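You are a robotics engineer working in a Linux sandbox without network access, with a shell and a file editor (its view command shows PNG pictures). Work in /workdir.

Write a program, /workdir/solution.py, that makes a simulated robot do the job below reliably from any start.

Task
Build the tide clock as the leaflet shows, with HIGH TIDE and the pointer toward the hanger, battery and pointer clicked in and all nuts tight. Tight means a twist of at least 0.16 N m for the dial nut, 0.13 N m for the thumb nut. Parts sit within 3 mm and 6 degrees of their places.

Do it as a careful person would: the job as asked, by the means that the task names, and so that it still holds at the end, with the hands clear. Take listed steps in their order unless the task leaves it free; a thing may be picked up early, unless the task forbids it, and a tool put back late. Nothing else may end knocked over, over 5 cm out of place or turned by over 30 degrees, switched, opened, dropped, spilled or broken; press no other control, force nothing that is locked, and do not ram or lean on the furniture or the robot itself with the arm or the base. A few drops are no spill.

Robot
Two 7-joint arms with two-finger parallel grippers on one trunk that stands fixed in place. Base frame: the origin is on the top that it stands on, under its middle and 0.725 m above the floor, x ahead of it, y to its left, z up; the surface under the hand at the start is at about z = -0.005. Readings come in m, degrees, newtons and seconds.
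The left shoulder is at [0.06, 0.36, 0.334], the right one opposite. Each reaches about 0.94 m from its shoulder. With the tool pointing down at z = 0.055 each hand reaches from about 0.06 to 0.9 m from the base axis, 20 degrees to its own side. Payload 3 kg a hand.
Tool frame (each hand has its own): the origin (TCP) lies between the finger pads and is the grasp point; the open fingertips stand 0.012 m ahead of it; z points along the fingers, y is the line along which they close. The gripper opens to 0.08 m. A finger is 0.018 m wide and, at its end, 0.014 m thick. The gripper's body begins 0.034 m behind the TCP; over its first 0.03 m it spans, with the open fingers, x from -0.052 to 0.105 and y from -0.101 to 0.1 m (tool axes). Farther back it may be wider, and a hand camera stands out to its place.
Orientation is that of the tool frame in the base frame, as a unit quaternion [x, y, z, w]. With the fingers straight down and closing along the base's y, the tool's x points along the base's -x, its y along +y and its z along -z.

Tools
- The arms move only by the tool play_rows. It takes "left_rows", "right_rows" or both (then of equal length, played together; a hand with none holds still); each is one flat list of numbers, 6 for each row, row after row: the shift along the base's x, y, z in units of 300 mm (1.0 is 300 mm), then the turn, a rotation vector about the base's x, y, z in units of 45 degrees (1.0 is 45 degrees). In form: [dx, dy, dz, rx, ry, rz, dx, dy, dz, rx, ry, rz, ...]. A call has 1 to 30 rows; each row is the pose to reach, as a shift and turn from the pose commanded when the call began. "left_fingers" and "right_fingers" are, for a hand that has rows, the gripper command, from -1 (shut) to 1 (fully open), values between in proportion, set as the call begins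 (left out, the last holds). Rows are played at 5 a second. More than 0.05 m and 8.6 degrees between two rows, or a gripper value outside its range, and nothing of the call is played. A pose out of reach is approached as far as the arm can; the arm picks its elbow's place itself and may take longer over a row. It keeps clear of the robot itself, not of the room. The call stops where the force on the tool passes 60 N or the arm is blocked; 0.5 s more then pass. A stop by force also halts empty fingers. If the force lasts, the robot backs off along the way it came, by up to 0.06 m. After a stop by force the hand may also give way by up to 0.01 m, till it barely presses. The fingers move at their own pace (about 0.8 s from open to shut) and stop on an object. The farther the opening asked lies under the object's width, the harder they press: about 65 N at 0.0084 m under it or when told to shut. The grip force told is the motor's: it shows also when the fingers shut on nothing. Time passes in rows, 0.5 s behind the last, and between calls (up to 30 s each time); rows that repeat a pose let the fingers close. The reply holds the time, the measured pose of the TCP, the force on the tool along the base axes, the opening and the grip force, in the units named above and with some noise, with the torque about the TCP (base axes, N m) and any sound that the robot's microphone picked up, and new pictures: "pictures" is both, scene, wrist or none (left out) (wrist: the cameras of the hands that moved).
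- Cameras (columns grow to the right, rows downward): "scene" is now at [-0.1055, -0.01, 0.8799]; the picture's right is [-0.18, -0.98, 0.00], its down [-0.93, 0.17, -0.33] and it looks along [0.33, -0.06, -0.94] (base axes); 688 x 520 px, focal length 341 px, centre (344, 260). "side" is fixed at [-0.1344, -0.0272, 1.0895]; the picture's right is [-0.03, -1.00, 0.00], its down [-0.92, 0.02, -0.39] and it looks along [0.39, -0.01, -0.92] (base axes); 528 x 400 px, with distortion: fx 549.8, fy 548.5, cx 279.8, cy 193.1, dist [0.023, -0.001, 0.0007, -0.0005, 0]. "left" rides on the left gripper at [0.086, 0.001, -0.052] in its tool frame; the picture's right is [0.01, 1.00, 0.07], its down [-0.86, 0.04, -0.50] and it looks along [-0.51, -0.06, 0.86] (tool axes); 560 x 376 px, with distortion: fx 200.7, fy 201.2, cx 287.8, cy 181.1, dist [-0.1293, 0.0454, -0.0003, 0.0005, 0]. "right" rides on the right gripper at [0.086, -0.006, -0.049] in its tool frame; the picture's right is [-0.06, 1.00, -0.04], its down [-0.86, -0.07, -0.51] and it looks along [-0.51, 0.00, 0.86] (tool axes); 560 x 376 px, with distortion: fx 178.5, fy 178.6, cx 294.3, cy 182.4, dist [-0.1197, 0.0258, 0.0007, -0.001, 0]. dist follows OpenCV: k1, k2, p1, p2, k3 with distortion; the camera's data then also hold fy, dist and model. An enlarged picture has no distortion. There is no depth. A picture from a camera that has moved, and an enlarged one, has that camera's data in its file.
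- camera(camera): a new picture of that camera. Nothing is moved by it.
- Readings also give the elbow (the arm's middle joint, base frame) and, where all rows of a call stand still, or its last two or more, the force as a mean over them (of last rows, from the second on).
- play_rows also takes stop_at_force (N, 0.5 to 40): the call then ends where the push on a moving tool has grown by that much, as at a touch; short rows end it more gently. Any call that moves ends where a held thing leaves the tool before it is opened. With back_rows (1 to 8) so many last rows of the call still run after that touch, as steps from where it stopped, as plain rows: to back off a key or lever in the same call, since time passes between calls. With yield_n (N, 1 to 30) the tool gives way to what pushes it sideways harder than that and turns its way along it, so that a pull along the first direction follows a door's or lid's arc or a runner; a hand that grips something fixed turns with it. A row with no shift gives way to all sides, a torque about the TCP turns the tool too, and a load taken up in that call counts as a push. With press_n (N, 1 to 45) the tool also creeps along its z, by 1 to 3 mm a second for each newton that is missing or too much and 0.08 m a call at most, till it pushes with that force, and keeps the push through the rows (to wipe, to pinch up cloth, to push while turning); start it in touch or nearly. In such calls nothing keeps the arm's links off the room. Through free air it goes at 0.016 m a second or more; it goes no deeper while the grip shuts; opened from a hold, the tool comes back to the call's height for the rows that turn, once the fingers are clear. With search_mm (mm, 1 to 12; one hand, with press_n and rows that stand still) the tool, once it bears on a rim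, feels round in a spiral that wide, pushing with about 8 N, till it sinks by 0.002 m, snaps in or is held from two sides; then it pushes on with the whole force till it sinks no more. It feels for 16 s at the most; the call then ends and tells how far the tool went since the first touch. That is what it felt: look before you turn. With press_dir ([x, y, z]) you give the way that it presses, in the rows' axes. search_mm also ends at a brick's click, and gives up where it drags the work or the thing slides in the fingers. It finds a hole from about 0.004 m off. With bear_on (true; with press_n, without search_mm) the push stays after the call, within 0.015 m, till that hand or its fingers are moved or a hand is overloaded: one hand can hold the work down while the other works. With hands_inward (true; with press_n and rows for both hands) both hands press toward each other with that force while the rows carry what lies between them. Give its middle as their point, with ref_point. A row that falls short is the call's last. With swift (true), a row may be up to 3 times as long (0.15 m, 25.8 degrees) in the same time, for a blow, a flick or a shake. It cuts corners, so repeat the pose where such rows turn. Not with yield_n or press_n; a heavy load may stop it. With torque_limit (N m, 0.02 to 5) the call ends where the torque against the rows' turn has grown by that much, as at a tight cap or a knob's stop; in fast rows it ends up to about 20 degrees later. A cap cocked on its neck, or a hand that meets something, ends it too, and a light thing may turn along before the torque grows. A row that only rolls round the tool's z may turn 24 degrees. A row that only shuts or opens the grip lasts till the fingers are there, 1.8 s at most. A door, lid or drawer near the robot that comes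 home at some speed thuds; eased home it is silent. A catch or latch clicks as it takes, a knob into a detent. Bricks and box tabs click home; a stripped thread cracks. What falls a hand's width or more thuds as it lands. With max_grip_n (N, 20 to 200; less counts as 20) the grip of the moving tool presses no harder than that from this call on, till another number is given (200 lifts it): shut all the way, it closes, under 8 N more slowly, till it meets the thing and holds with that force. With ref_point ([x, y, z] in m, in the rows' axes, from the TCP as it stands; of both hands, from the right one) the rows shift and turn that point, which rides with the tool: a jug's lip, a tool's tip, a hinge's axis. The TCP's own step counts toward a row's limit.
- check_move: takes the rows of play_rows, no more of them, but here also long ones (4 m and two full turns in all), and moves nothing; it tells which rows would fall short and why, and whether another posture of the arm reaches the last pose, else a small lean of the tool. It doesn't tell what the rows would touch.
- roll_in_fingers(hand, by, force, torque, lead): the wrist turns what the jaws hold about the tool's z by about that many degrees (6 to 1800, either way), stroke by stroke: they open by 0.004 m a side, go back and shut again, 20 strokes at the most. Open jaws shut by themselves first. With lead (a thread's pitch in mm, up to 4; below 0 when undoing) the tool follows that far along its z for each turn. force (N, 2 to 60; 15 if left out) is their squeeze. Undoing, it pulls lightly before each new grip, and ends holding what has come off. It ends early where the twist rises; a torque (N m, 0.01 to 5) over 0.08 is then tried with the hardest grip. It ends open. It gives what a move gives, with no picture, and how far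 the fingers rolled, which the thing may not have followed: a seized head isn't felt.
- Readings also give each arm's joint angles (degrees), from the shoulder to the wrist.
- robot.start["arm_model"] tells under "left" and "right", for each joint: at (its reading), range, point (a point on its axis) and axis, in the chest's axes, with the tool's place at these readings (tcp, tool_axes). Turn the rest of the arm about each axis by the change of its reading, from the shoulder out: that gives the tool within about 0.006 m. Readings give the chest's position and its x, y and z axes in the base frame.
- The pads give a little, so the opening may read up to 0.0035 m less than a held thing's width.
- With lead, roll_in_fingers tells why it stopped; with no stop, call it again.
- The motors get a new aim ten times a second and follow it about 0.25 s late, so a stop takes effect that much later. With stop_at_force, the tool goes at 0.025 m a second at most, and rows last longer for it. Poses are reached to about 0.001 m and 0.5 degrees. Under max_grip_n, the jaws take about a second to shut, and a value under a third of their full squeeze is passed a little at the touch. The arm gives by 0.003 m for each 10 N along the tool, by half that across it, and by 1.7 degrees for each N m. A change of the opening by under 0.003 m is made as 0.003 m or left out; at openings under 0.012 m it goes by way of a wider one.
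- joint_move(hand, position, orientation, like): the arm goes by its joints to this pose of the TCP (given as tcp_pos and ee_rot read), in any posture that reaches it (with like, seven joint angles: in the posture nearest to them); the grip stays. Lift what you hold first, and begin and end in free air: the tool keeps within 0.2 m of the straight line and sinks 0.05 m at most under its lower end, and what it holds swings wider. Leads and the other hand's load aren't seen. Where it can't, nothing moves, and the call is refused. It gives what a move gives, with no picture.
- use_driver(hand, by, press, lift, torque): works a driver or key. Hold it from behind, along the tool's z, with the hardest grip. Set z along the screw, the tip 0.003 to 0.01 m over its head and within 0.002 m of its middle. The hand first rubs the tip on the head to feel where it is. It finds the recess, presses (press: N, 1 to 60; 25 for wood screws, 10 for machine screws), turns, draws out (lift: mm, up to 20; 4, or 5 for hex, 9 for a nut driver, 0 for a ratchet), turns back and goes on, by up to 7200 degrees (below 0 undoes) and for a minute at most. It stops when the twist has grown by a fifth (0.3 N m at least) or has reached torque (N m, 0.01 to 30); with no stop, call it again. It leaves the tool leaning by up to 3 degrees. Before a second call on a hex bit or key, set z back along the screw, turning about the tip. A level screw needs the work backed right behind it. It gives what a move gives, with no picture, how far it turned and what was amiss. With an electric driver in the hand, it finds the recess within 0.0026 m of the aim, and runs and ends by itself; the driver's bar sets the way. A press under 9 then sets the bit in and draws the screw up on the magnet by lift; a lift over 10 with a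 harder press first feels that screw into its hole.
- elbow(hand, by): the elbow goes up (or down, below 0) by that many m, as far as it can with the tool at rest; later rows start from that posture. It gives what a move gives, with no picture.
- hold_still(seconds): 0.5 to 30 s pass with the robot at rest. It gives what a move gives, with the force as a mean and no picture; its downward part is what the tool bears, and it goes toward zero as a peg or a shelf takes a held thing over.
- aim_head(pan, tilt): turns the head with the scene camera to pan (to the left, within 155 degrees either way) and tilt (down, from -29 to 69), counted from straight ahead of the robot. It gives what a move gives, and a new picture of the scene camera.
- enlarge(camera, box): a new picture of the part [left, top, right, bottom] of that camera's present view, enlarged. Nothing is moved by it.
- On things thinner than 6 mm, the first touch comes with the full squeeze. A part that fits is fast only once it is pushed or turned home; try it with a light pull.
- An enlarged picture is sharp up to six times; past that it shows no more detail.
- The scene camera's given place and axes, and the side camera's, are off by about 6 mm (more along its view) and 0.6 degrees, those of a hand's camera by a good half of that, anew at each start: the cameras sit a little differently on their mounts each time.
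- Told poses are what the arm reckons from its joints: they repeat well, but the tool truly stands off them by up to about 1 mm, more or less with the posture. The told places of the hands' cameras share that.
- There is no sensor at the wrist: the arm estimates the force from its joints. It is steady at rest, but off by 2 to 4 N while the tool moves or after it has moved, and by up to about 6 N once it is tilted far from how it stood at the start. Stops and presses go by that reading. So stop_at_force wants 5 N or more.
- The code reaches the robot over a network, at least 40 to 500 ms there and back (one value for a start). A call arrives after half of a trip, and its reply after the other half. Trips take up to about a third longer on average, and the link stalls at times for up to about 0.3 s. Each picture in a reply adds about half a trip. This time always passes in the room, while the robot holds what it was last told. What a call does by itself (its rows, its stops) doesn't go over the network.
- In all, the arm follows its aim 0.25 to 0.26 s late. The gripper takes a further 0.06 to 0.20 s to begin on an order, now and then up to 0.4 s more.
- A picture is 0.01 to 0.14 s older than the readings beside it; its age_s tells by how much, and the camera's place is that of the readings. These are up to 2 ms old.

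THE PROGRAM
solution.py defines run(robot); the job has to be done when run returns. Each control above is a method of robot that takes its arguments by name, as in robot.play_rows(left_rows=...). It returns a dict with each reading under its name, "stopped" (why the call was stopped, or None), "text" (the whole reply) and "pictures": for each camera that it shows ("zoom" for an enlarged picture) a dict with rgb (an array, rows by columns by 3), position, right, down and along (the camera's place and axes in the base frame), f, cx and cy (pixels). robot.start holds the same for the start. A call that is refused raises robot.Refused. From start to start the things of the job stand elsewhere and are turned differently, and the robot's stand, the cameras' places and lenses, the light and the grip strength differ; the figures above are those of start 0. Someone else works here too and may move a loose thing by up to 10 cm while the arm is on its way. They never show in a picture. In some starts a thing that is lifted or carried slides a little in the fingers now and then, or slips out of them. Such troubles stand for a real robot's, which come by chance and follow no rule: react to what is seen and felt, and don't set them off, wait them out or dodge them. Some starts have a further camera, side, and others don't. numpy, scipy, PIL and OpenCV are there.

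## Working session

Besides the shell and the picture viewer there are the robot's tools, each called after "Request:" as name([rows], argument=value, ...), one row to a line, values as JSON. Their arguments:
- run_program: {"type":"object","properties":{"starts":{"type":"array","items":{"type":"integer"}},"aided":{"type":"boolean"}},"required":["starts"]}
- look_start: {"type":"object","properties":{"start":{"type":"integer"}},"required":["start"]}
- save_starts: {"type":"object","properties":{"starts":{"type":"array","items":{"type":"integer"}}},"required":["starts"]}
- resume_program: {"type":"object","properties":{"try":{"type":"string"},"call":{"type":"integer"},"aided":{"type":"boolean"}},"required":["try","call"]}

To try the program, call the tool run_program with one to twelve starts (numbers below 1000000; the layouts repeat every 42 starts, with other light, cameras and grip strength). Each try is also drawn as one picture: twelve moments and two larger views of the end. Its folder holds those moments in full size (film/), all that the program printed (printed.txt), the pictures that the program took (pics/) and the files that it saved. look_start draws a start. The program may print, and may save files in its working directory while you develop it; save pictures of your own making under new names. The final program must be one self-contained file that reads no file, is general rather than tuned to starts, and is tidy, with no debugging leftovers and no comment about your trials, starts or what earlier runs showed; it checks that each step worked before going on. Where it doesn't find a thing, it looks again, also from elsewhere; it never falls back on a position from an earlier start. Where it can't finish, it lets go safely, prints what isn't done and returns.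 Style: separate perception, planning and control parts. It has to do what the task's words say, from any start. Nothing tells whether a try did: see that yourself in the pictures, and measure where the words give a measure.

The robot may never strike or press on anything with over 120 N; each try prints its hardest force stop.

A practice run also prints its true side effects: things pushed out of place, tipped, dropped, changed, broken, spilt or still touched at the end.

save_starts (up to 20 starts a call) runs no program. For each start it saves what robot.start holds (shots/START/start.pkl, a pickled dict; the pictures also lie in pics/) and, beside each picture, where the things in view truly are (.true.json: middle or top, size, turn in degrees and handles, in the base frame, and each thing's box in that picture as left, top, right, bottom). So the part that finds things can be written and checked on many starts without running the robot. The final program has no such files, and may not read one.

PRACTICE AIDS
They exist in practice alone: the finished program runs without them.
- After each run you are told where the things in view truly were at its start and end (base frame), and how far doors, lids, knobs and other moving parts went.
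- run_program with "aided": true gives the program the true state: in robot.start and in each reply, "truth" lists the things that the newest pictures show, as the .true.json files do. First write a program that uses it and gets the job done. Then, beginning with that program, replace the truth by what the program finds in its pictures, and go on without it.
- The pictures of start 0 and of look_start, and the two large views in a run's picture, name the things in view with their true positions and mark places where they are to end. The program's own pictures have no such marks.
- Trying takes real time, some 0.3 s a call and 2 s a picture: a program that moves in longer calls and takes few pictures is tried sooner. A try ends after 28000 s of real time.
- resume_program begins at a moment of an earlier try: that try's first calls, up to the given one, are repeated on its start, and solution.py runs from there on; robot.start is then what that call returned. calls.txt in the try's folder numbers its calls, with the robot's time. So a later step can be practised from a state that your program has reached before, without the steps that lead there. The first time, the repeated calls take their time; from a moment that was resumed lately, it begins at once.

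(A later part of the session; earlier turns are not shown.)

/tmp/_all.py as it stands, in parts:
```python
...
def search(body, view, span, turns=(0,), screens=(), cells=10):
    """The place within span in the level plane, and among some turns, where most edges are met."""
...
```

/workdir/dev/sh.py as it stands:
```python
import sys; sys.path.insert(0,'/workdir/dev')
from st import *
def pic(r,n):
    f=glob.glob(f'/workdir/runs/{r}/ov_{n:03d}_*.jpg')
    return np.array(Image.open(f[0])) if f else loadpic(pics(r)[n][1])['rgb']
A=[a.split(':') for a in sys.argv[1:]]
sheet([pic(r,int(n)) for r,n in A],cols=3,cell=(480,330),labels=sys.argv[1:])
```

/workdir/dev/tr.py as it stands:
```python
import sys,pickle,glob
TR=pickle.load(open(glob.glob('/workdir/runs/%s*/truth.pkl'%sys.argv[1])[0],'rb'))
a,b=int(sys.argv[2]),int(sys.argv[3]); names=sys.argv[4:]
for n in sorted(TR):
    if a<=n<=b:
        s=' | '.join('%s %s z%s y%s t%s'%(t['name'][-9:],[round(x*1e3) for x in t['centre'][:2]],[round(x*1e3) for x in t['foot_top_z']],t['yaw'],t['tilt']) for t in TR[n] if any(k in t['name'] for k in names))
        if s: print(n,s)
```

```bash
cd /workdir; ./lf 038_start42 84 99; ./lg 038_start42 620 730 | grep -v "seen \(case\|rest\)"; sed -n 140,240p src/e_spot.py
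```

```text
 84  124   . l 2 [359.4 77.5 53.4] F [-1.1 0.1 0.7] Tz 0.04 w16.4 
 85  124   triangulate movement [359.2 77.3 -4.1] yaw56.9 d [-0.1 0.1 0.9] sc0.68 n352 ERR[0.3 0.3 0.9] y-0.1
 85  124   triangulate movement [359.1 77.1 -4.1] yaw56.9 d [-0.1 -0.2 0.0] sc0.75 n192 ERR[0.2 0.1 0.9] y-0.1
 86  126   . l 1 [359.5 77.4 53.8] F [-1.1 0.2 0.7] Tz 0.04 w16.4 
 87  128   . l 9 [359.3 77.3 33.8] F [-0.8 -1.2 0.7] Tz 0.0 w16.4 
 88  130   . l 1 [359.3 77.3 34.0] F [-0.8 -1.1 0.7] Tz 0.0 w5.8 
 89  131   . l 3 [359.3 77.3 107.7] F [0.0 -1.3 -2.6] Tz 0.04 w5.8 
 89  131 >> bring_over  movement  real188
 90  131   . check left ok
 91  136   . l 17 [244.1 -15.4 110.9] F [0.0 0.6 -0.9] Tz -0.03 w5.6 
 92  137   . l 4 [220.3 -28.0 111.6] F [0.3 -0.3 0.6] Tz 0.1 w5.6 
 93  137   track_clock case [220.9 -27.8 -5.0] yaw-89.5 d [-0.2 -0.0 0.1] sc0.87 n240 ERR[0.2 0.5 0.0] y-0.5
 93  137   track_clock case [220.9 -27.8 -5.0] yaw-89.5 d [0.0 -0.0 0.1] sc0.87 n240 ERR[0.2 0.5 0.0] y-0.5
 94  137   line_up movement [220.3 -27.7 73.5] yaw-89.0 tilt0.2 d [0.1 0.4 -0.0] sc0.23 n123 ERR[-0.4 0.3 9.5] y0.0 truetilt3
 94  137   line_up movement [224.7 -31.3 73.3] yaw-90.3 tilt5.8 d [2.1 -1.0 -0.3] sc0.41 n128 ERR[4.0 -3.4 9.3] y-1.3 truetilt3
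 94  137   line_up case [220.8 -27.8 -4.9] yaw-89.5 d [-0.0 -0.0 0.1] sc0.86 n173 ERR[0.2 0.5 0.1] y-0.5
 94  137 >> lower_into  movement  real196
 95  142   . l 3 [220.2 -27.8 49.9] F [-0.6 1.2 1.8] Tz 0.05 w5.6 stopped in row 3 (left hand): FORCE
 95  142   landed at 17.66 off [1.0 -1.0 10.8]
 95  142 PRINT Setback: the left hand did not get through: stopped in row 3 (left hand): the force on the tool changed by as much as was asked; the commanded pose now lie
 95  142 >> free_hands  real199
 96  144   . l 3 [219.1 -26.3 108.3] F [0.3 -1.0 -0.6] Tz 0.0 w5.6 
 96  144 >> set_down   real201
 97  145   . elbow l 0 [219.4 -26.9 108.0] F [-0.2 -0.5 -0.4] Tz 0.06 w5.6 left hand out of reach, : row 1
 98  145   . check left ok
 99  150   . l 19 [321.0 40.0 110.9] F [-1.2 -2.7 0.5] Tz 0.05 w5.6 
620  852 >> study  thumb nut    real1125
623  858   find_again True thumb nut [122.4 4.2 -5.2] yaw0.0 sc0.82 ERR[-0.6 0.2 -0.2]
625  858   move left clock [0 0 6] 0 pitch 0.0 cost1.21
625  858 >> take  thumb nut   real1129
630  869   triangulate thumb nut [122.4 4.2 -4.5] yaw0.0 d [-0.0 -0.0 0.7] sc0.23 n170 ERR[-0.6 0.2 0.5]
630  869   triangulate thumb nut [122.4 4.2 -4.5] yaw0.0 d [-0.0 0.0 0.0] sc0.02 n90 ERR[-0.6 0.2 0.5]
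630  869 PRINT Setback: the thumb nut is no longer under the hand
630  869 >> free_hands  real1136
633  873 >> survey  real1139
646  883   seen thumb nut [122.8 3.7 -5.2] yaw0.0 sc0.88 ERR[-0.2 -0.3 -0.2]
646  883   seen thumb nut [68.2 -208.4 -5.2] yaw0.0 sc0.87 ERR[2.2 -0.4 -0.2]
646  883 >> fit_part first thumb nut  real1152
646  883 >> choose thumb nut first thumb nut  real1152
648  883 >> study  thumb nut    real1154
652  893   find_again True thumb nut [122.3 4.5 -5.2] yaw0.0 sc0.81 ERR[-0.7 0.5 -0.2]
654  893   move left clock [0 0 6] 345 pitch 0.0 cost1.46
654  893 >> take  thumb nut   real1160
659  905   triangulate thumb nut [122.3 4.5 -4.4] yaw0.0 d [-0.0 -0.0 0.8] sc0.23 n170 ERR[-0.7 0.5 0.6]
659  905   triangulate thumb nut [122.3 4.5 -4.4] yaw0.0 d [-0.0 0.0 0.0] sc0.05 n90 ERR[-0.7 0.5 0.6]
659  905 PRINT Setback: the thumb nut is no longer under the hand
659  905 >> free_hands  real1168
662  909 >> survey  real1170
675  923   seen thumb nut [122.8 3.7 -5.2] yaw0.0 sc0.88 ERR[-0.2 -0.3 -0.2]
675  923   seen thumb nut [68.2 -208.4 -5.2] yaw0.0 sc0.87 ERR[2.2 -0.4 -0.2]
675  923 >> fit_part first thumb nut  real1185
675  923 >> choose thumb nut first thumb nut  real1185
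677  923 >> study  thumb nut    real1186
681  934   find_again True thumb nut [122.4 4.3 -5.2] yaw0.0 sc0.83 ERR[-0.6 0.3 -0.2]
683  934   move left clock [0 0 6] 15 pitch 0.0 cost1.49
683  934 >> take  thumb nut   real1191
688  945   triangulate thumb nut [122.5 4.3 -4.7] yaw0.0 d [0.0 -0.0 0.5] sc0.28 n170 ERR[-0.5 0.3 0.3]
688  945   triangulate thumb nut [122.5 4.3 -4.7] yaw0.0 d [0.0 0.0 0.0] sc0.11 n90 ERR[-0.5 0.3 0.3]
688  945 PRINT Setback: the thumb nut is no longer under the hand
688  945 >> free_hands  real1198
691  949 >> survey  real1200
703  957   seen thumb nut [122.8 3.7 -5.2] yaw0.0 sc0.88 ERR[-0.2 -0.3 -0.2]
703  957   seen thumb nut [68.2 -208.4 -5.2] yaw0.0 sc0.87 ERR[2.2 -0.4 -0.2]
703  957 >> fit_part first thumb nut  real1211
703  957 >> choose thumb nut first thumb nut  real1211
705  957 >> study  thumb nut    real1212
709  968   find_again True thumb nut [122.6 4.0 -5.2] yaw0.0 sc0.87 ERR[-0.4 0.0 -0.2]
711  968   move left clock [0 0 6] 135 pitch 0.0 cost1.73
711  968 >> take  thumb nut   real1218
715  975   triangulate thumb nut [122.5 4.0 -4.7] yaw0.0 d [-0.2 0.0 0.5] sc0.63 n170 ERR[-0.5 0.0 0.3]
715  975   triangulate thumb nut [122.4 4.0 -4.7] yaw0.0 d [-0.0 -0.0 0.0] sc0.77 n90 ERR[-0.6 0.0 0.3]
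719  981 >> bring_over  first thumb nut  real1226
722  983   track_clock case [218.4 -26.2 -4.8] yaw-126.6 d [-0.3 -0.5 0.4] sc0.65 n479 ERR[-0.1 -0.9 0.2] y0.4
722  983   track_clock case [218.5 -25.9 -4.9] yaw-126.9 d [-0.3 0.3 0.3] sc0.52 n66 ERR[-0.1 -0.6 0.1] y0.1
723  983   line_up thumb nut [180.7 -77.1 73.3] yaw8.4 tilt0.1 d [-0.3 0.1 0.2] sc0.86 n75 ERR[-0.3 -0.1 0.3] truetilt1
723  983   line_up case [218.6 -26.2 -5.1] yaw-126.7 d [-0.0 -0.2 0.1] sc0.59 n23 ERR[0.1 -0.8 -0.1] y0.3
723  983 >> lower_into  first thumb nut  real1230
725  985   line_up thumb nut [180.4 -77.8 60.4] yaw8.4 tilt0.0 d [-0.0 0.0 0.3] sc0.86 n74 ERR[-0.6 0.2 0.4] truetilt1
725  985   line_up case [218.6 -26.3 -5.2] yaw-126.7 d [-0.1 -0.2 -0.0] sc0.69 n11 ERR[0.0 -1.0 -0.2] y0.3
729  990   track_clock case [218.2 -26.2 -4.9] yaw-126.7 d [-0.4 0.1 0.3] sc0.64 n442 ERR[-0.3 -0.9 0.1] y0.3
729  990   track_clock case [218.2 -26.0 -4.9] yaw-126.8 d [-0.3 0.2 0.3] sc0.62 n51 ERR[-0.3 -0.7 0.1] y0.2
            product = product * (((share * clear).sum(axis=1) + 0.01) / (clear.sum(axis=1) + 0.03) * 0.98 + 0.02)
            in_sight = in_sight + clear.mean(axis=1) / len(paints)
        return product ** (1 / len(paints)) * rising(in_sight, 0.45, 0.5)

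    def peaks(self, shape, places, size, count):
        """The places where a shape may lie, whichever way it is turned."""
        places = places[self.match(shape.paints[:1], places, 0, size) > 0.35]
        scores = self.match(shape.paints[:2], places, 0, size)
        for _ in range(count):
            if not len(places) or scores.max() < 0.45:
                return
            near = np.linalg.norm(places - places[scores.argmax()], axis=1) < np.clip(shape.radius * MM, 0.016, 0.03)
            yield places[near & (scores > 0.95 * scores.max())].mean(axis=0)
            scores[near] = 0


def patch(centre, span, spacing):
    ticks = np.arange(-span, span + spacing / 2, spacing)
    return lattice(ticks, ticks, 0) + centre


def confirm(kind, colours, rough, turns):
    """A sighting of a thing, made exact by its edges, from a rough guess at its body."""
    view = colours.view
    body = search(rough, view, 4 * MM, turns, colours.screens, cells=6)
    found = fit(body, [view], freedom(yaw=5 * (len(turns) > 1)), colours.screens, reach=(1.5, 0.8, 0.5))
    agreement = colours.match(body.shape.paints, found.body.pose.p[None], found.body.pose.yaw, body.size)[0]
    return Thing(kind, found.body, agreement * math.sqrt(found.score()))


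def guesses(lie, colours, place, size):
    """Bodies near a place that agree with the colours, each with the turns that its edges still have to choose among."""
    shape, places = lie.shape, patch(place, 9.6 * MM, 1.6 * MM)
    yaws, turns = np.arange(0, max(lie.symmetry, 1), 3), range(-6, 7, 3)
    if len(shape.paints) == 2:
        yaws, turns = yaws[:1], yaws[::3]
    scores = np.array([colours.match(shape.paints, places, yaw, size) for yaw in yaws])
    top = scores.max()
    while scores.max() >= 0.75 * top:
        best_yaw = yaws[scores.max(axis=1).argmax()]
        aside = wrap(yaws - best_yaw, lie.symmetry or 360)
        turned, placed = np.nonzero((scores >= 0.97 * scores.max()) & (np.abs(aside) < 20)[:, None])
        scores[np.abs(aside) < 70] = -1
        rough = Body(shape, Pose.upright(places[placed].mean(axis=0), best_yaw + aside[turned].mean()), size)
        for height in lie.heights:
            yield colours.view.slide(rough, place[2] + height * size * MM), turns


def spot(kind, lies, colours, places, size, count=3):
    """Sightings of a kind of thing among some places on the table, lying in any of some ways."""
    places, seen = places[colours.view.shows(colours.view.project(places))], []
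    for place in colours.peaks(kind.shape, places, size, count):
        options = [guess for lie in lies for guess in guesses(lie, colours, place, size)]
        seen.append(surest((confirm(kind, colours, *guess) for guess in options), 0))
    return seen


def surest(things, least=0.5):
    return max((thing for thing in things if thing.score >= least), key=lambda thing: thing.score, default=None)


def triangulate(thing, level, from_above, from_aside):
    """The body of a thing that was found in one view, made exact with a second one; None if that shows it gone."""
    bodies = [from_above.slide(thing.body, level + height * thing.body.size * MM) for height in thing.lie.heights]
    body = best_fit(bodies, [from_above, from_aside], freedom(z=1 * MM, yaw=3 * bool(thing.lie.symmetry)), [TRUNK]).body
    check = fit(body, [from_aside], freedom(xy=0.2 * MM), [TRUNK], reach=(0.4,))
    return body if check.score() > 0.35 or len(check.trust) < 25 else None


def fit_camera(sightings, views, level, doubt):
    """Fits a body that stands at a level, give or take doubt, together with the error of the camera that saw it.

    The sightings are the body as it seemed to stand in the first views. Gives None if a view disagrees.
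    """
    rows = [np.c_[np.eye(3), -view.told.R] for view, _ in zip(views, sightings)] + [np.diag([0, 0, 3, 0.3, 0.3, 0.2])]
    goals = [body.pose.p for body in sightings] + [vec(0, 0, 3 * level, 0, 0, 0)]
    x, y, _, *shift = np.linalg.lstsq(np.vstack(rows), np.concatenate(goals), rcond=None)[0]
    body = sightings[0].at(Pose(vec(x, y, level), sightings[0].pose.R))
    found = fit(body, views, freedom(z=doubt, yaw=3, size=0.02), reach=(5, 3, 2, 1.2, 0.7, 0.4),
                camera=(np.r_[shift, 0, 0, 0], vec(0.004, 0.004, 0.006, 0.4, 0.4, 0.4)))
    worst = min(fit(found.body, [view], freedom(xy=0.2 * MM), reach=(0.6,)).score() for view in views)
    return found if worst > 0.45 else None


def find_leaflet(colours, table):
    """The leaflet, which stands near the middle of the table's far edge."""
    places = table.pose.apply(lattice(table.depth / 2 - np.arange(0.05, 0.24, 0.008), np.arange(-0.3, 0.3, 0.008), 0))
    trials = [(colours.match(LEAFLET.paints, places, yaw, size), yaw, size)
              for yaw in table.pose.yaw - 90 + np.arange(-12, 13, 2) for size in (0.92, 0.96, 1.0, 1.04, 1.08)]
    scores, yaw, size = max(trials, key=lambda trial: trial[0].max())
    rough = Body(LEAFLET, Pose.upright(places[scores.argmax()], yaw), size)
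    return fit(rough, [colours.view], freedom(yaw=3, size=0.03), reach=(8, 5, 3)).body
```

```bash
cd /workdir; python dev/sh.py 038_start42:94 038_start42:630 038_start42:688 038_start42:715; python dev/tr.py 038_start42 86 97 'clock movement' | uniq -f1; cat src/d_fit.py | sed -n 60,205p
```

```text
86  movement [362, 75] z[-5, 39] y57.0 t0
88  movement [363, 75] z[-5, 39] y57.0 t0
89  movement [362, 75] z[69, 113] y57.0 t0
90  movement [362, 75] z[68, 113] y57.0 t0
91  movement [241, -17] z[64, 112] y-67.0 t3
92  movement [217, -28] z[64, 112] y-89.0 t3
95  movement [215, -26] z[3, 52] y-89.0 t3
96  movement [214, -25] z[61, 110] y-89.0 t3
97  movement [214, -26] z[61, 109] y-89.0 t3

def contrast(before, after):
    """Step between two colours against their brightness; a change of hue counts more than a shadow."""
    step = after - before
    grey = step.mean(axis=-1)
    tint = step - grey[..., None]
    return np.sqrt(grey ** 2 + 2.0 * (tint ** 2).sum(axis=-1)), (before + after).mean(axis=-1) / 2 + 30.0


class Trace:
    """The visible edge samples of a body in one view."""

    def __init__(self, body, view, screens):
        self.view = view
        drawn = body.shape.outline(body.to_drawing(view.pose.p))
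        room = body.to_room(drawn)
        self.index = np.flatnonzero(view.sees(room, [body, *screens]))
        self.drawn, room = drawn[self.index], room[self.index]
        self.pixels = view.project(room)
        ahead = room + body.shape.tangents[self.index] @ body.pose.R.T * 1e-4
        self.along = unit(view.project(ahead) - self.pixels)
        self.across = self.along[:, ::-1] * (1, -1)
        self.density = view.pixels_per_metre(room)

    def shift(self, body):
        """How far each sample moves across its edge, in pixels, with the body at another place."""
        return ((self.view.project(body.to_room(self.drawn)) - self.pixels) * self.across).sum(axis=1)

    def support(self, pixels, width):
        """Mean evidence of edges for each set of sample places in pixels (sets by samples by 2)."""
        def strength(direction):
            step, level = contrast(self.view.sample(pixels - direction * width),
                                   self.view.sample(pixels + direction * width))
            return step / level
        evidence = np.maximum(strength(self.across) - strength(self.along), 0)
        return (evidence / (evidence + 0.12) * self.view.shows(pixels)).mean(axis=1)

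    def nearest_edges(self, reach):
        """Offset in pixels from each sample to its likeliest edge within reach, and the trust in it."""
        spread = np.maximum(reach * self.density, 1.0)[:, None]
        half = int(min(2.5 * spread.max(), 45)) + 3
        steps = np.arange(-half, half + 1)
        line = self.pixels[:, None] + self.across[:, None] * steps[:, None]
        profile = np.mean([self.view.sample(line + self.along[:, None] * k) for k in (-3, -1.5, 0, 1.5, 3)], axis=0)
        slope, level = contrast(profile[:, :-2], profile[:, 2:])
        left, middle, right = slope[:, :-2], slope[:, 1:-1], slope[:, 2:]
        peak = (middle >= left) & (middle > right) & self.view.shows(line[:, 2:-2])
        place = steps[2:-2] + 0.5 * (right - left) / np.maximum(2 * middle - left - right, 1e-6) * peak
        strength = (middle / level[:, 1:-1]) ** 2
        clear = peak * strength / (strength + 0.07 ** 2)
        trust = clear * np.exp(-0.5 * (place / spread) ** 2)
        best = (np.arange(len(trust)), (trust * strength ** 0.15).argmax(axis=1))
        return place[best], trust[best]


@dataclass
class Fit:
    body: Body
    camera_error: np.ndarray
    telling: np.ndarray
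    trust: np.ndarray

    def share(self):
        """Share of the visible edge samples that the pictures bear out."""
        return float(self.trust.mean()) if len(self.trust) >= 4 else 0.0

    def score(self):
        """The share, or less if the telling edges are missing."""
        telling = self.trust[self.telling]
        return min(self.share(), 2 * float(telling.mean())) if len(telling) > 12 else self.share()


def search(body, view, span, turns=(0,), screens=(), cells=10):
    """The place within span in the level plane, and among some turns, where most edges are met."""
    ticks = np.linspace(-span, span, 2 * cells + 1)
    shifts = np.array([(x, y, 0) for x in ticks for y in ticks])
    best, found = -1.0, body
    for angle in turns:
        turned = body.swung(angle)
        trace = Trace(turned, view, screens)
        if len(trace.index) < 8:
            continue
        width = max(1.5, 0.8 * span / cells * trace.density.mean())
        support = trace.support(view.project(turned.to_room(trace.drawn) + shifts[:, None]), width)
        if support.max() > best:
            best, found = support.max(), turned.shifted(shifts[support.argmax()])
    return found


def likeliest_turn(body, pivot, angles, view, screens):
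    """The turn of a body about an upright line at which most edges are met."""
    def support(angle):
        trace = Trace(body.swung(angle, pivot), view, screens)
        return len(trace.index) and trace.support(trace.pixels[None], max(1.5, 0.8 * MM * trace.density.mean()))[0]
    return max(angles, key=support)


def freedom(xy=0.01, z=0.0, tilt=0.0, yaw=0.0, size=0.0):
    """How far a fit may take a body from the guess (standard deviations)."""
    return vec(xy, xy, z, tilt, tilt, yaw, size)


def fit(body, views, free, screens=(), reach=WIDE_REACH, pivot=None, camera=None):
    """Shifts a body, and turns it about a pivot or else its origin, until its edges lie on those of the views.

    camera, as (error, freedom), lets the error shared by the views be solved along with it.
    """
    error, camera_free = camera or (np.zeros(6), np.zeros(6))
    sigma = np.r_[free, camera_free]
    active = np.flatnonzero(sigma)
    state = np.zeros(13)

    def placed(at):
        if camera:
            for view in views:
                view.correct(error + at[7:])
        return body.nudged(at, pivot)

    for radius in np.repeat(reach, 2) * MM:
        now = placed(state)
        traces = [t for t in (Trace(now, view, screens) for view in views) if len(t.index)]
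        if not traces:
            return Fit(now, error, np.zeros(0, bool), np.zeros(0))
        offset, trust = map(np.concatenate, zip(*(t.nearest_edges(radius) for t in traces)))
        noise = np.concatenate([np.maximum(radius * t.density, 1.0) for t in traces])
        slopes = []
        for k in active:
            probe = placed(state + np.eye(13)[k] * sigma[k] * 0.01)
            slopes.append(np.concatenate([t.shift(probe) for t in traces]) / 0.01)
        slopes = np.array(slopes).T
        step = np.zeros(len(active))
        for _ in range(4):
            weight = trust / (noise ** 2 + 4 * (offset - slopes @ step) ** 2)
            step = np.linalg.solve(slopes.T @ (slopes * weight[:, None]) + np.eye(len(active)),
                                   slopes.T @ (weight * offset) - state[active] / sigma[active])
        state[active] += step * sigma[active]
    telling = np.concatenate([body.shape.telling[t.index] for t in traces])
    return Fit(placed(state), error + state[7:], telling, trust)


def best_fit(guesses, *args, bias=0.0, **options):
    """The best of the fits that begin at some guesses; that of the first guess counts for bias more."""
    fits = [fit(guess, *args, **options) for guess in guesses]
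    return max(fits, key=lambda found: found.score() + bias * (found is fits[0]))
```

View /tmp/m1.png

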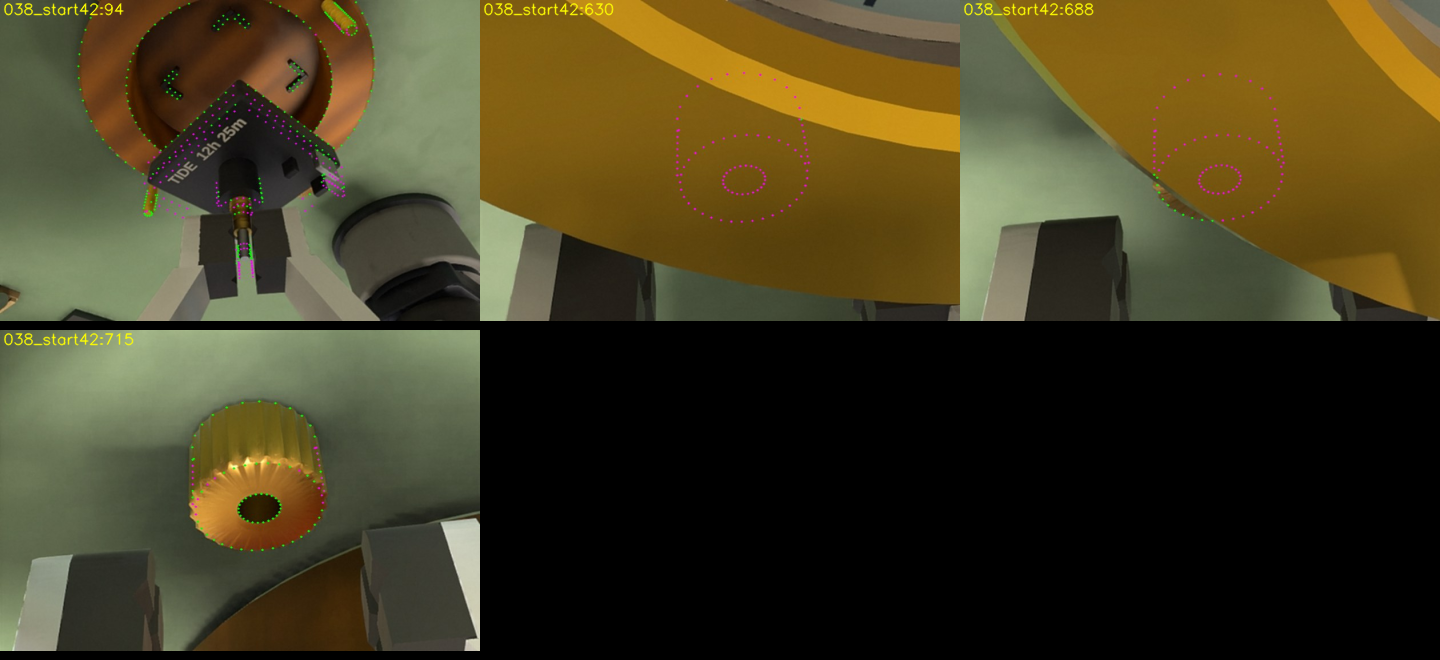

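```bash
cd /workdir; cat > dev/tg.py <<'EOF'
import glob,re,collections,sys
R=collections.defaultdict(list)
for f in sorted(sum((glob.glob(f'/workdir/runs/{r}_*/log.txt') for r in sys.argv[1:]),[])):
    size=1;w=None;kind=None
    for l in open(f):
        if 'calib ' in l: size=float(re.search(r'size([\d.]+)',l)[1])
        if ' Tz ' in l: w=float(re.search(r' w([\d.-]+)',l)[1])
        if '>> take' in l: kind=l.split('take')[1].split('real')[0].strip()
        if '>> bring_over' in l: R[kind].append(round(w/size,1))
for k,v in R.items(): print(k,sorted(v))
EOF
python dev/tg.py 031 036 038; ./lg 038_start32 | grep -n "fit_part ring"; grep -h "line_up ring" runs/03[68]_*/log.txt | cut -c1-150 | head -70
```

```text
movement [5.9, 5.9, 6.0, 6.0, 6.1, 6.1, 6.1, 6.1, 6.2, 6.2, 6.2, 6.2, 6.3, 6.3, 6.3, 6.3, 6.3, 6.3, 6.4, 6.4, 6.4, 6.5, 6.5, 6.7, 6.7]
battery [12.2, 12.2, 12.2, 12.3, 12.3, 12.3, 12.3, 12.3, 12.3, 12.4, 12.4, 12.4, 12.4, 12.4, 12.4, 12.5, 12.6, 12.6, 12.7, 12.8]
dial [1.8, 2.0, 2.0, 2.1, 2.2, 2.3, 2.3, 2.3, 2.4, 2.4, 2.4, 2.6, 2.6, 2.6, 2.6, 2.8, 3.0, 3.3, 3.4, 3.4, 3.4]
dial nut [15.6, 15.7, 15.7, 15.8, 15.8, 15.9, 16.1, 16.2, 16.4, 16.5, 16.6, 16.6, 16.6, 16.7, 16.7, 16.8, 16.8, 16.8, 16.9]
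pointer [11.0, 11.2, 11.2, 11.3, 11.3, 11.3, 11.4, 11.4, 11.5, 11.5, 11.5, 11.5, 11.5, 11.5, 11.6, 11.7, 11.7, 11.7]
ring [22.7, 22.8, 22.9, 23.0, 23.0, 23.0, 23.0, 23.1, 23.1, 23.1, 23.1, 23.2, 23.2, 23.2, 23.3, 24.7, 24.8, 24.9, 24.9]
thumb nut [18.4, 18.6, 18.6, 18.6, 18.6, 18.9, 19.0, 19.0, 19.1, 19.1, 19.2, 19.4, 19.4, 19.4, 19.4, 19.5, 19.5, 19.6, 19.6, 19.6, 19.6, 19.7, 19.8, 19.8, 19.8, 19.9, 19.9, 19.9, 19.9, 20.0, 20.1, 20.2, 21.6, 21.8, 22.0]
523:500  562 >> fit_part ring  real864
544  803   line_up ring [220.8 -26.9 74.8] yaw-99.6 tilt0.2 d [-0.0 0.2 0.5] sc0.85 n152 ERR[-1.2 0.1 -0.2] y0.4
546  805   line_up ring [220.4 -27.2 61.3] yaw-99.6 tilt0.2 d [-1.1 -0.1 0.4] sc0.87 n146 ERR[-0.6 -0.2 0.3] y0.4
551  816   line_up ring [221.5 -27.5 27.6] yaw-99.6 tilt0.3 d [0.2 0.1 -0.1] sc0.21 n147 ERR[-1.5 -0.5 4.6] y1.4 truetilt5
551  816   line_up ring [221.7 -26.4 31.3] yaw-100.0 tilt4.7 d [0.8 0.9 0.8] sc0.83 n121 ERR[-1.3 0.6 8.3] y1.0 truetilt5
554  818   line_up ring [221.4 -26.6 60.4] yaw-100.8 tilt0.2 d [-0.1 -0.2 -0.1] sc0.86 n121 ERR[-0.6 0.4 0.4] y1.2
560  831   line_up ring [222.5 -27.0 26.6] yaw-101.0 tilt0.2 d [0.2 0.3 0.3] sc0.82 n121 ERR[-0.5 0.0 0.6] y1.0
609  710   line_up ring [387.0 62.0 77.0] yaw8.8 tilt0.3 d [0.3 0.1 -0.2] sc0.87 n153 ERR[-0.0 0.0 1.0] y-0.2
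611  712   line_up ring [386.7 61.2 64.6] yaw8.9 tilt0.3 d [-0.1 0.1 0.5] sc0.87 n153 ERR[-0.3 0.2 0.6] y-0.1
616  722   line_up ring [387.8 61.3 29.3] yaw8.8 tilt0.3 d [0.2 -0.0 -0.2] sc0.81 n148 ERR[-0.2 0.3 0.3] y-0.2
455  557   line_up ring [404.3 168.7 80.0] yaw169.7 tilt0.3 d [0.2 -0.6 0.5] sc0.84 n143 ERR[0.3 -0.3 1.0] y-0.3
457  559   line_up ring [405.3 169.2 67.7] yaw169.3 tilt0.1 d [-0.3 0.1 -0.4] sc0.85 n143 ERR[0.3 0.2 0.7] y0.3
462  570   line_up ring [405.4 169.5 28.8] yaw169.4 tilt0.1 d [0.2 0.2 -0.2] sc0.84 n134 ERR[0.4 0.5 -0.2] y0.4
424  507   line_up ring [309.9 -113.0 80.0] yaw-51.9 tilt0.3 d [0.2 -0.5 -0.1] sc0.85 n181 ERR[-0.1 0.0 -0.0] y0.1
426  509   line_up ring [309.6 -111.9 67.7] yaw-53.0 tilt0.1 d [-0.1 0.0 0.3] sc0.85 n181 ERR[-0.4 0.1 -0.3] y-0.0
431  520   line_up ring [309.3 -112.4 30.7] yaw-53.1 tilt0.1 d [-0.1 -0.3 -0.0] sc0.72 n168 ERR[0.3 0.6 0.7] y-0.1
410  478   line_up ring [311.1 -128.7 83.2] yaw119.8 tilt0.3 d [-0.2 0.4 0.6] sc0.85 n95 ERR[0.1 0.3 0.2] y-0.2
412  479   line_up ring [311.6 -128.8 70.3] yaw119.9 tilt0.2 d [-0.2 0.1 -0.4] sc0.85 n94 ERR[0.6 0.2 0.3] y-0.1
417  491   line_up ring [312.2 -129.2 31.8] yaw119.8 tilt0.3 d [0.0 0.2 0.2] sc0.83 n95 ERR[0.2 0.8 -0.2] y-0.2
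463  563   line_up ring [408.4 175.6 79.9] yaw-5.5 tilt0.3 d [-0.2 -0.7 -0.3] sc0.84 n135 ERR[-0.6 -0.4 -0.1] y0.5
465  564   line_up ring [408.2 176.9 67.5] yaw-5.6 tilt0.4 d [0.2 0.3 0.0] sc0.84 n135 ERR[0.2 -0.1 0.5] y0.4
470  576   line_up ring [409.1 177.1 28.6] yaw-5.5 tilt0.1 d [0.0 -0.1 0.2] sc0.84 n129 ERR[0.1 0.1 0.6] y0.5
553  581   line_up ring [320.2 -115.4 84.9] yaw71.9 tilt0.1 d [-0.4 0.5 0.5] sc0.84 n171 ERR[0.2 -0.4 0.9] y-0.1
555  582   line_up ring [320.5 -115.9 71.7] yaw72.3 tilt0.6 d [-0.2 -0.3 -0.3] sc0.85 n170 ERR[-0.5 0.1 1.7] y0.3 truetilt1
560  593   line_up ring [321.0 -116.3 34.0] yaw72.7 tilt0.1 d [0.0 0.3 0.1] sc0.76 n165 ERR[0.0 -0.3 0.0] y0.7
556  792   line_up ring [159.4 93.6 76.0] yaw-28.3 tilt0.2 d [0.1 0.2 1.0] sc0.84 n170 ERR[-0.6 0.6 -0.0] y0.7
558  795   line_up ring [157.9 93.5 62.1] yaw-27.9 tilt0.1 d [0.2 0.0 -0.3] sc0.84 n168 ERR[-0.1 0.5 0.1] y0.1
563  806   line_up ring [158.0 92.9 27.1] yaw-28.0 tilt0.1 d [-0.5 0.2 0.3] sc0.79 n165 ERR[-1.0 -0.1 0.1] y0.0
526  592   line_up ring [393.3 -215.9 78.3] yaw138.1 tilt0.1 d [1.0 -0.7 -0.2] sc0.74 n117 ERR[0.3 0.1 0.3] y-0.9
528  594   line_up ring [392.9 -215.8 66.1] yaw137.6 tilt0.2 d [0.6 -0.3 0.3] sc0.78 n113 ERR[-0.1 0.2 0.1] y-0.4
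536  607   line_up ring [393.2 -214.2 33.8] yaw137.4 tilt1.0 d [-0.0 0.2 0.1] sc0.17 n112 ERR[0.2 -0.2 7.8] y-1.6 truetilt9
536  607   line_up ring [397.2 -214.8 35.0] yaw137.9 tilt10.2 d [1.8 0.1 0.8] sc0.37 n99 ERR[4.2 -0.8 9.0] y-1.1 truetilt9
539  609   line_up ring [392.6 -215.2 65.8] yaw137.9 tilt0.3 d [-0.0 -0.1 0.2] sc0.33 n99 ERR[1.6 -0.2 3.8] y-1.1 truetilt6
539  609   line_up ring [391.0 -216.1 71.2] yaw137.6 tilt5.9 d [-2.4 0.2 -0.4] sc0.75 n84 ERR[0.0 -1.1 9.2] y-1.4 truetilt6
543  615   line_up ring [392.9 -215.1 48.5] yaw138.5 tilt1.2 d [0.1 0.4 0.2] sc0.80 n90 ERR[0.9 -0.1 2.5] y-1.5 truetilt1
546  617   line_up ring [391.6 -215.3 66.3] yaw138.6 tilt0.4 d [0.0 -0.3 0.1] sc0.76 n90 ERR[0.6 -0.3 1.3] y-1.4
552  628   line_up ring [392.3 -215.7 34.8] yaw138.4 tilt0.8 d [0.0 -0.1 -0.1] sc0.19 n88 ERR[1.3 -0.7 7.8] y-0.6 truetilt8
552  628   line_up ring [392.5 -216.0 35.6] yaw136.7 tilt9.4 d [-1.0 -0.0 0.3] sc0.45 n84 ERR[1.5 -1.0 8.6] y-2.3 truetilt8
555  630   line_up ring [391.4 -216.0 67.1] yaw139.3 tilt0.3 d [-0.2 0.0 0.2] sc0.43 n85 ERR[-0.6 0.0 0.1] y-2.7 truetilt2
555  630   line_up ring [393.0 -217.1 72.3] yaw140.9 tilt3.4 d [-0.1 0.3 -0.5] sc0.61 n72 ERR[1.0 -1.1 5.3] y-1.1 truetilt2
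563  644   line_up ring [390.4 -214.6 33.2] yaw139.3 tilt0.6 d [-0.3 0.1 -0.1] sc0.52 n80 ERR[0.4 -0.6 4.2] y-0.7 truetilt1
563  644   line_up ring [390.5 -214.1 32.0] yaw138.7 tilt1.3 d [0.4 -0.2 1.5] sc0.79 n84 ERR[0.5 -0.1 3.0] y-1.3 truetilt1
603  833   line_up ring [218.2 -25.5 72.7] yaw-126.4 tilt0.4 d [0.5 0.3 0.1] sc0.86 n181 ERR[0.2 -0.5 0.7] y-0.4
605  836   line_up ring [217.7 -25.6 60.0] yaw-126.9 tilt0.1 d [-0.3 0.1 0.2] sc0.86 n180 ERR[-0.3 0.4 1.0] y0.1
610  846   line_up ring [218.0 -26.0 26.8] yaw-126.8 tilt0.4 d [-0.2 0.1 -0.2] sc0.81 n176 ERR[0.0 -0.0 0.8] y0.2
```

```bash
cd /workdir; for f in runs/0[23]*/log.txt; do awk -v f=$f '/>> take/{k=$5" "$6; t=$2} />> (bring_over|lower_into|set_down)/{st=$4} />> take/{st="take"} /left the tool/ && / Tz /{print f,k,st,$2-t"s",$7,$8,$9} /PRINT.*slipped/{print f,k,st,"SLID"}' $f; done | sed 's/runs.//; s/.log.txt//'; ls -d runs/02[4-8]_* runs/03[0168]_* runs/035_* | wc -l; grep -h "PRINT Setback" runs/03[168]_*/log.txt | cut -d' ' -f3- | sed 's/^ *[0-9]* *//' | cut -c1-100 | sort | uniq -c | sort -rn
```

```text
028_start11 dial nut bring_over 14s [458.0 -325.3 91.5]
028_start12 pointer real556 set_down 17s [341.7 -208.3 91.6]
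028_start12 thumb nut take 19s [276.3 -256.2 88.4]
030_start11 dial nut bring_over 15s [440.3 -92.2 93.3]
030_start8 thumb nut lower_into 262s [320.3 74.3 65.5]
031_start11 movement real112 bring_over 15s [317.6 64.2 118.5]
031_start11 ring real789 take 12s [501.9 177.1 78.6]
031_start12 dial real279 take 14s [431.2 -274.7 77.1]
031_start12 thumb nut take 13s [275.7 -256.5 91.1]
031_start12 thumb nut bring_over SLID
031_start12 thumb nut lower_into SLID
031_start12 thumb nut bring_over SLID
031_start12 thumb nut bring_over SLID
036_start13 dial real322 bring_over 14s [410.3 32.9 93.0]
038_start22 movement real144 bring_over 16s [164.0 -9.0 120.8]
038_start68 ring real199 take 17s [172.0 13.5 84.5]
58
      8 PRINT Setback: the right hand did not get through: out of reach
      7 PRINT Setback: no hand can get at the thumb nut
      7 PRINT Setback: no hand can get at the battery
      5 PRINT Setback: no hand can get at the dial nut
      4 PRINT Setback: the thumb nut is no longer under the hand
      4 PRINT Setback: the second thumb nut has slipped in the fingers
      4 PRINT Setback: the clock has moved away under the hand
      3 PRINT Setback: the right hand did not get through: stopped in row 4 (right hand): the held thing lef
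      3 PRINT Setback: the pointer is no longer under the hand
      3 PRINT Setback: the movement is no longer under the hand
      3 PRINT Setback: the case is not to be seen
      2 PRINT Setback: the thumb nut is nowhere to be seen
      2 PRINT Setback: the thumb nut is not where it was seen
      2 PRINT Setback: the dial nut is no longer under the hand
      2 PRINT Setback: the dial is no longer under the hand
      2 PRINT Setback: the battery is no longer under the hand
      1 PRINT Setback: the ring is not in its place
      1 PRINT Setback: the ring is no longer under the hand
      1 PRINT Setback: the ring does not go into its place
      1 PRINT Setback: the right hand did not get through: stopped in row 5 (right hand): the held thing lef
      1 PRINT Setback: the right hand did not get through: stopped in row 18 (right hand): the arm was block
      1 PRINT Setback: the right hand cannot turn the first thumb nut
      1 PRINT Setback: the left hand was stopped on its way up: stopped in row 4 (left hand): the held thing
      1 PRINT Setback: the left hand did not get through: stopped in row 9 (left hand): the arm was blocked;
      1 PRINT Setback: the left hand did not get through: stopped in row 4 (left hand): the held thing left 
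      1 PRINT Setback: the left hand did not get through: stopped in row 3 (left hand): the force on the too
      1 PRINT Setback: the left hand did not get through: stopped in row 12 (left hand): the held thing left
      1 PRINT Setback: the first thumb nut is not in its place
```

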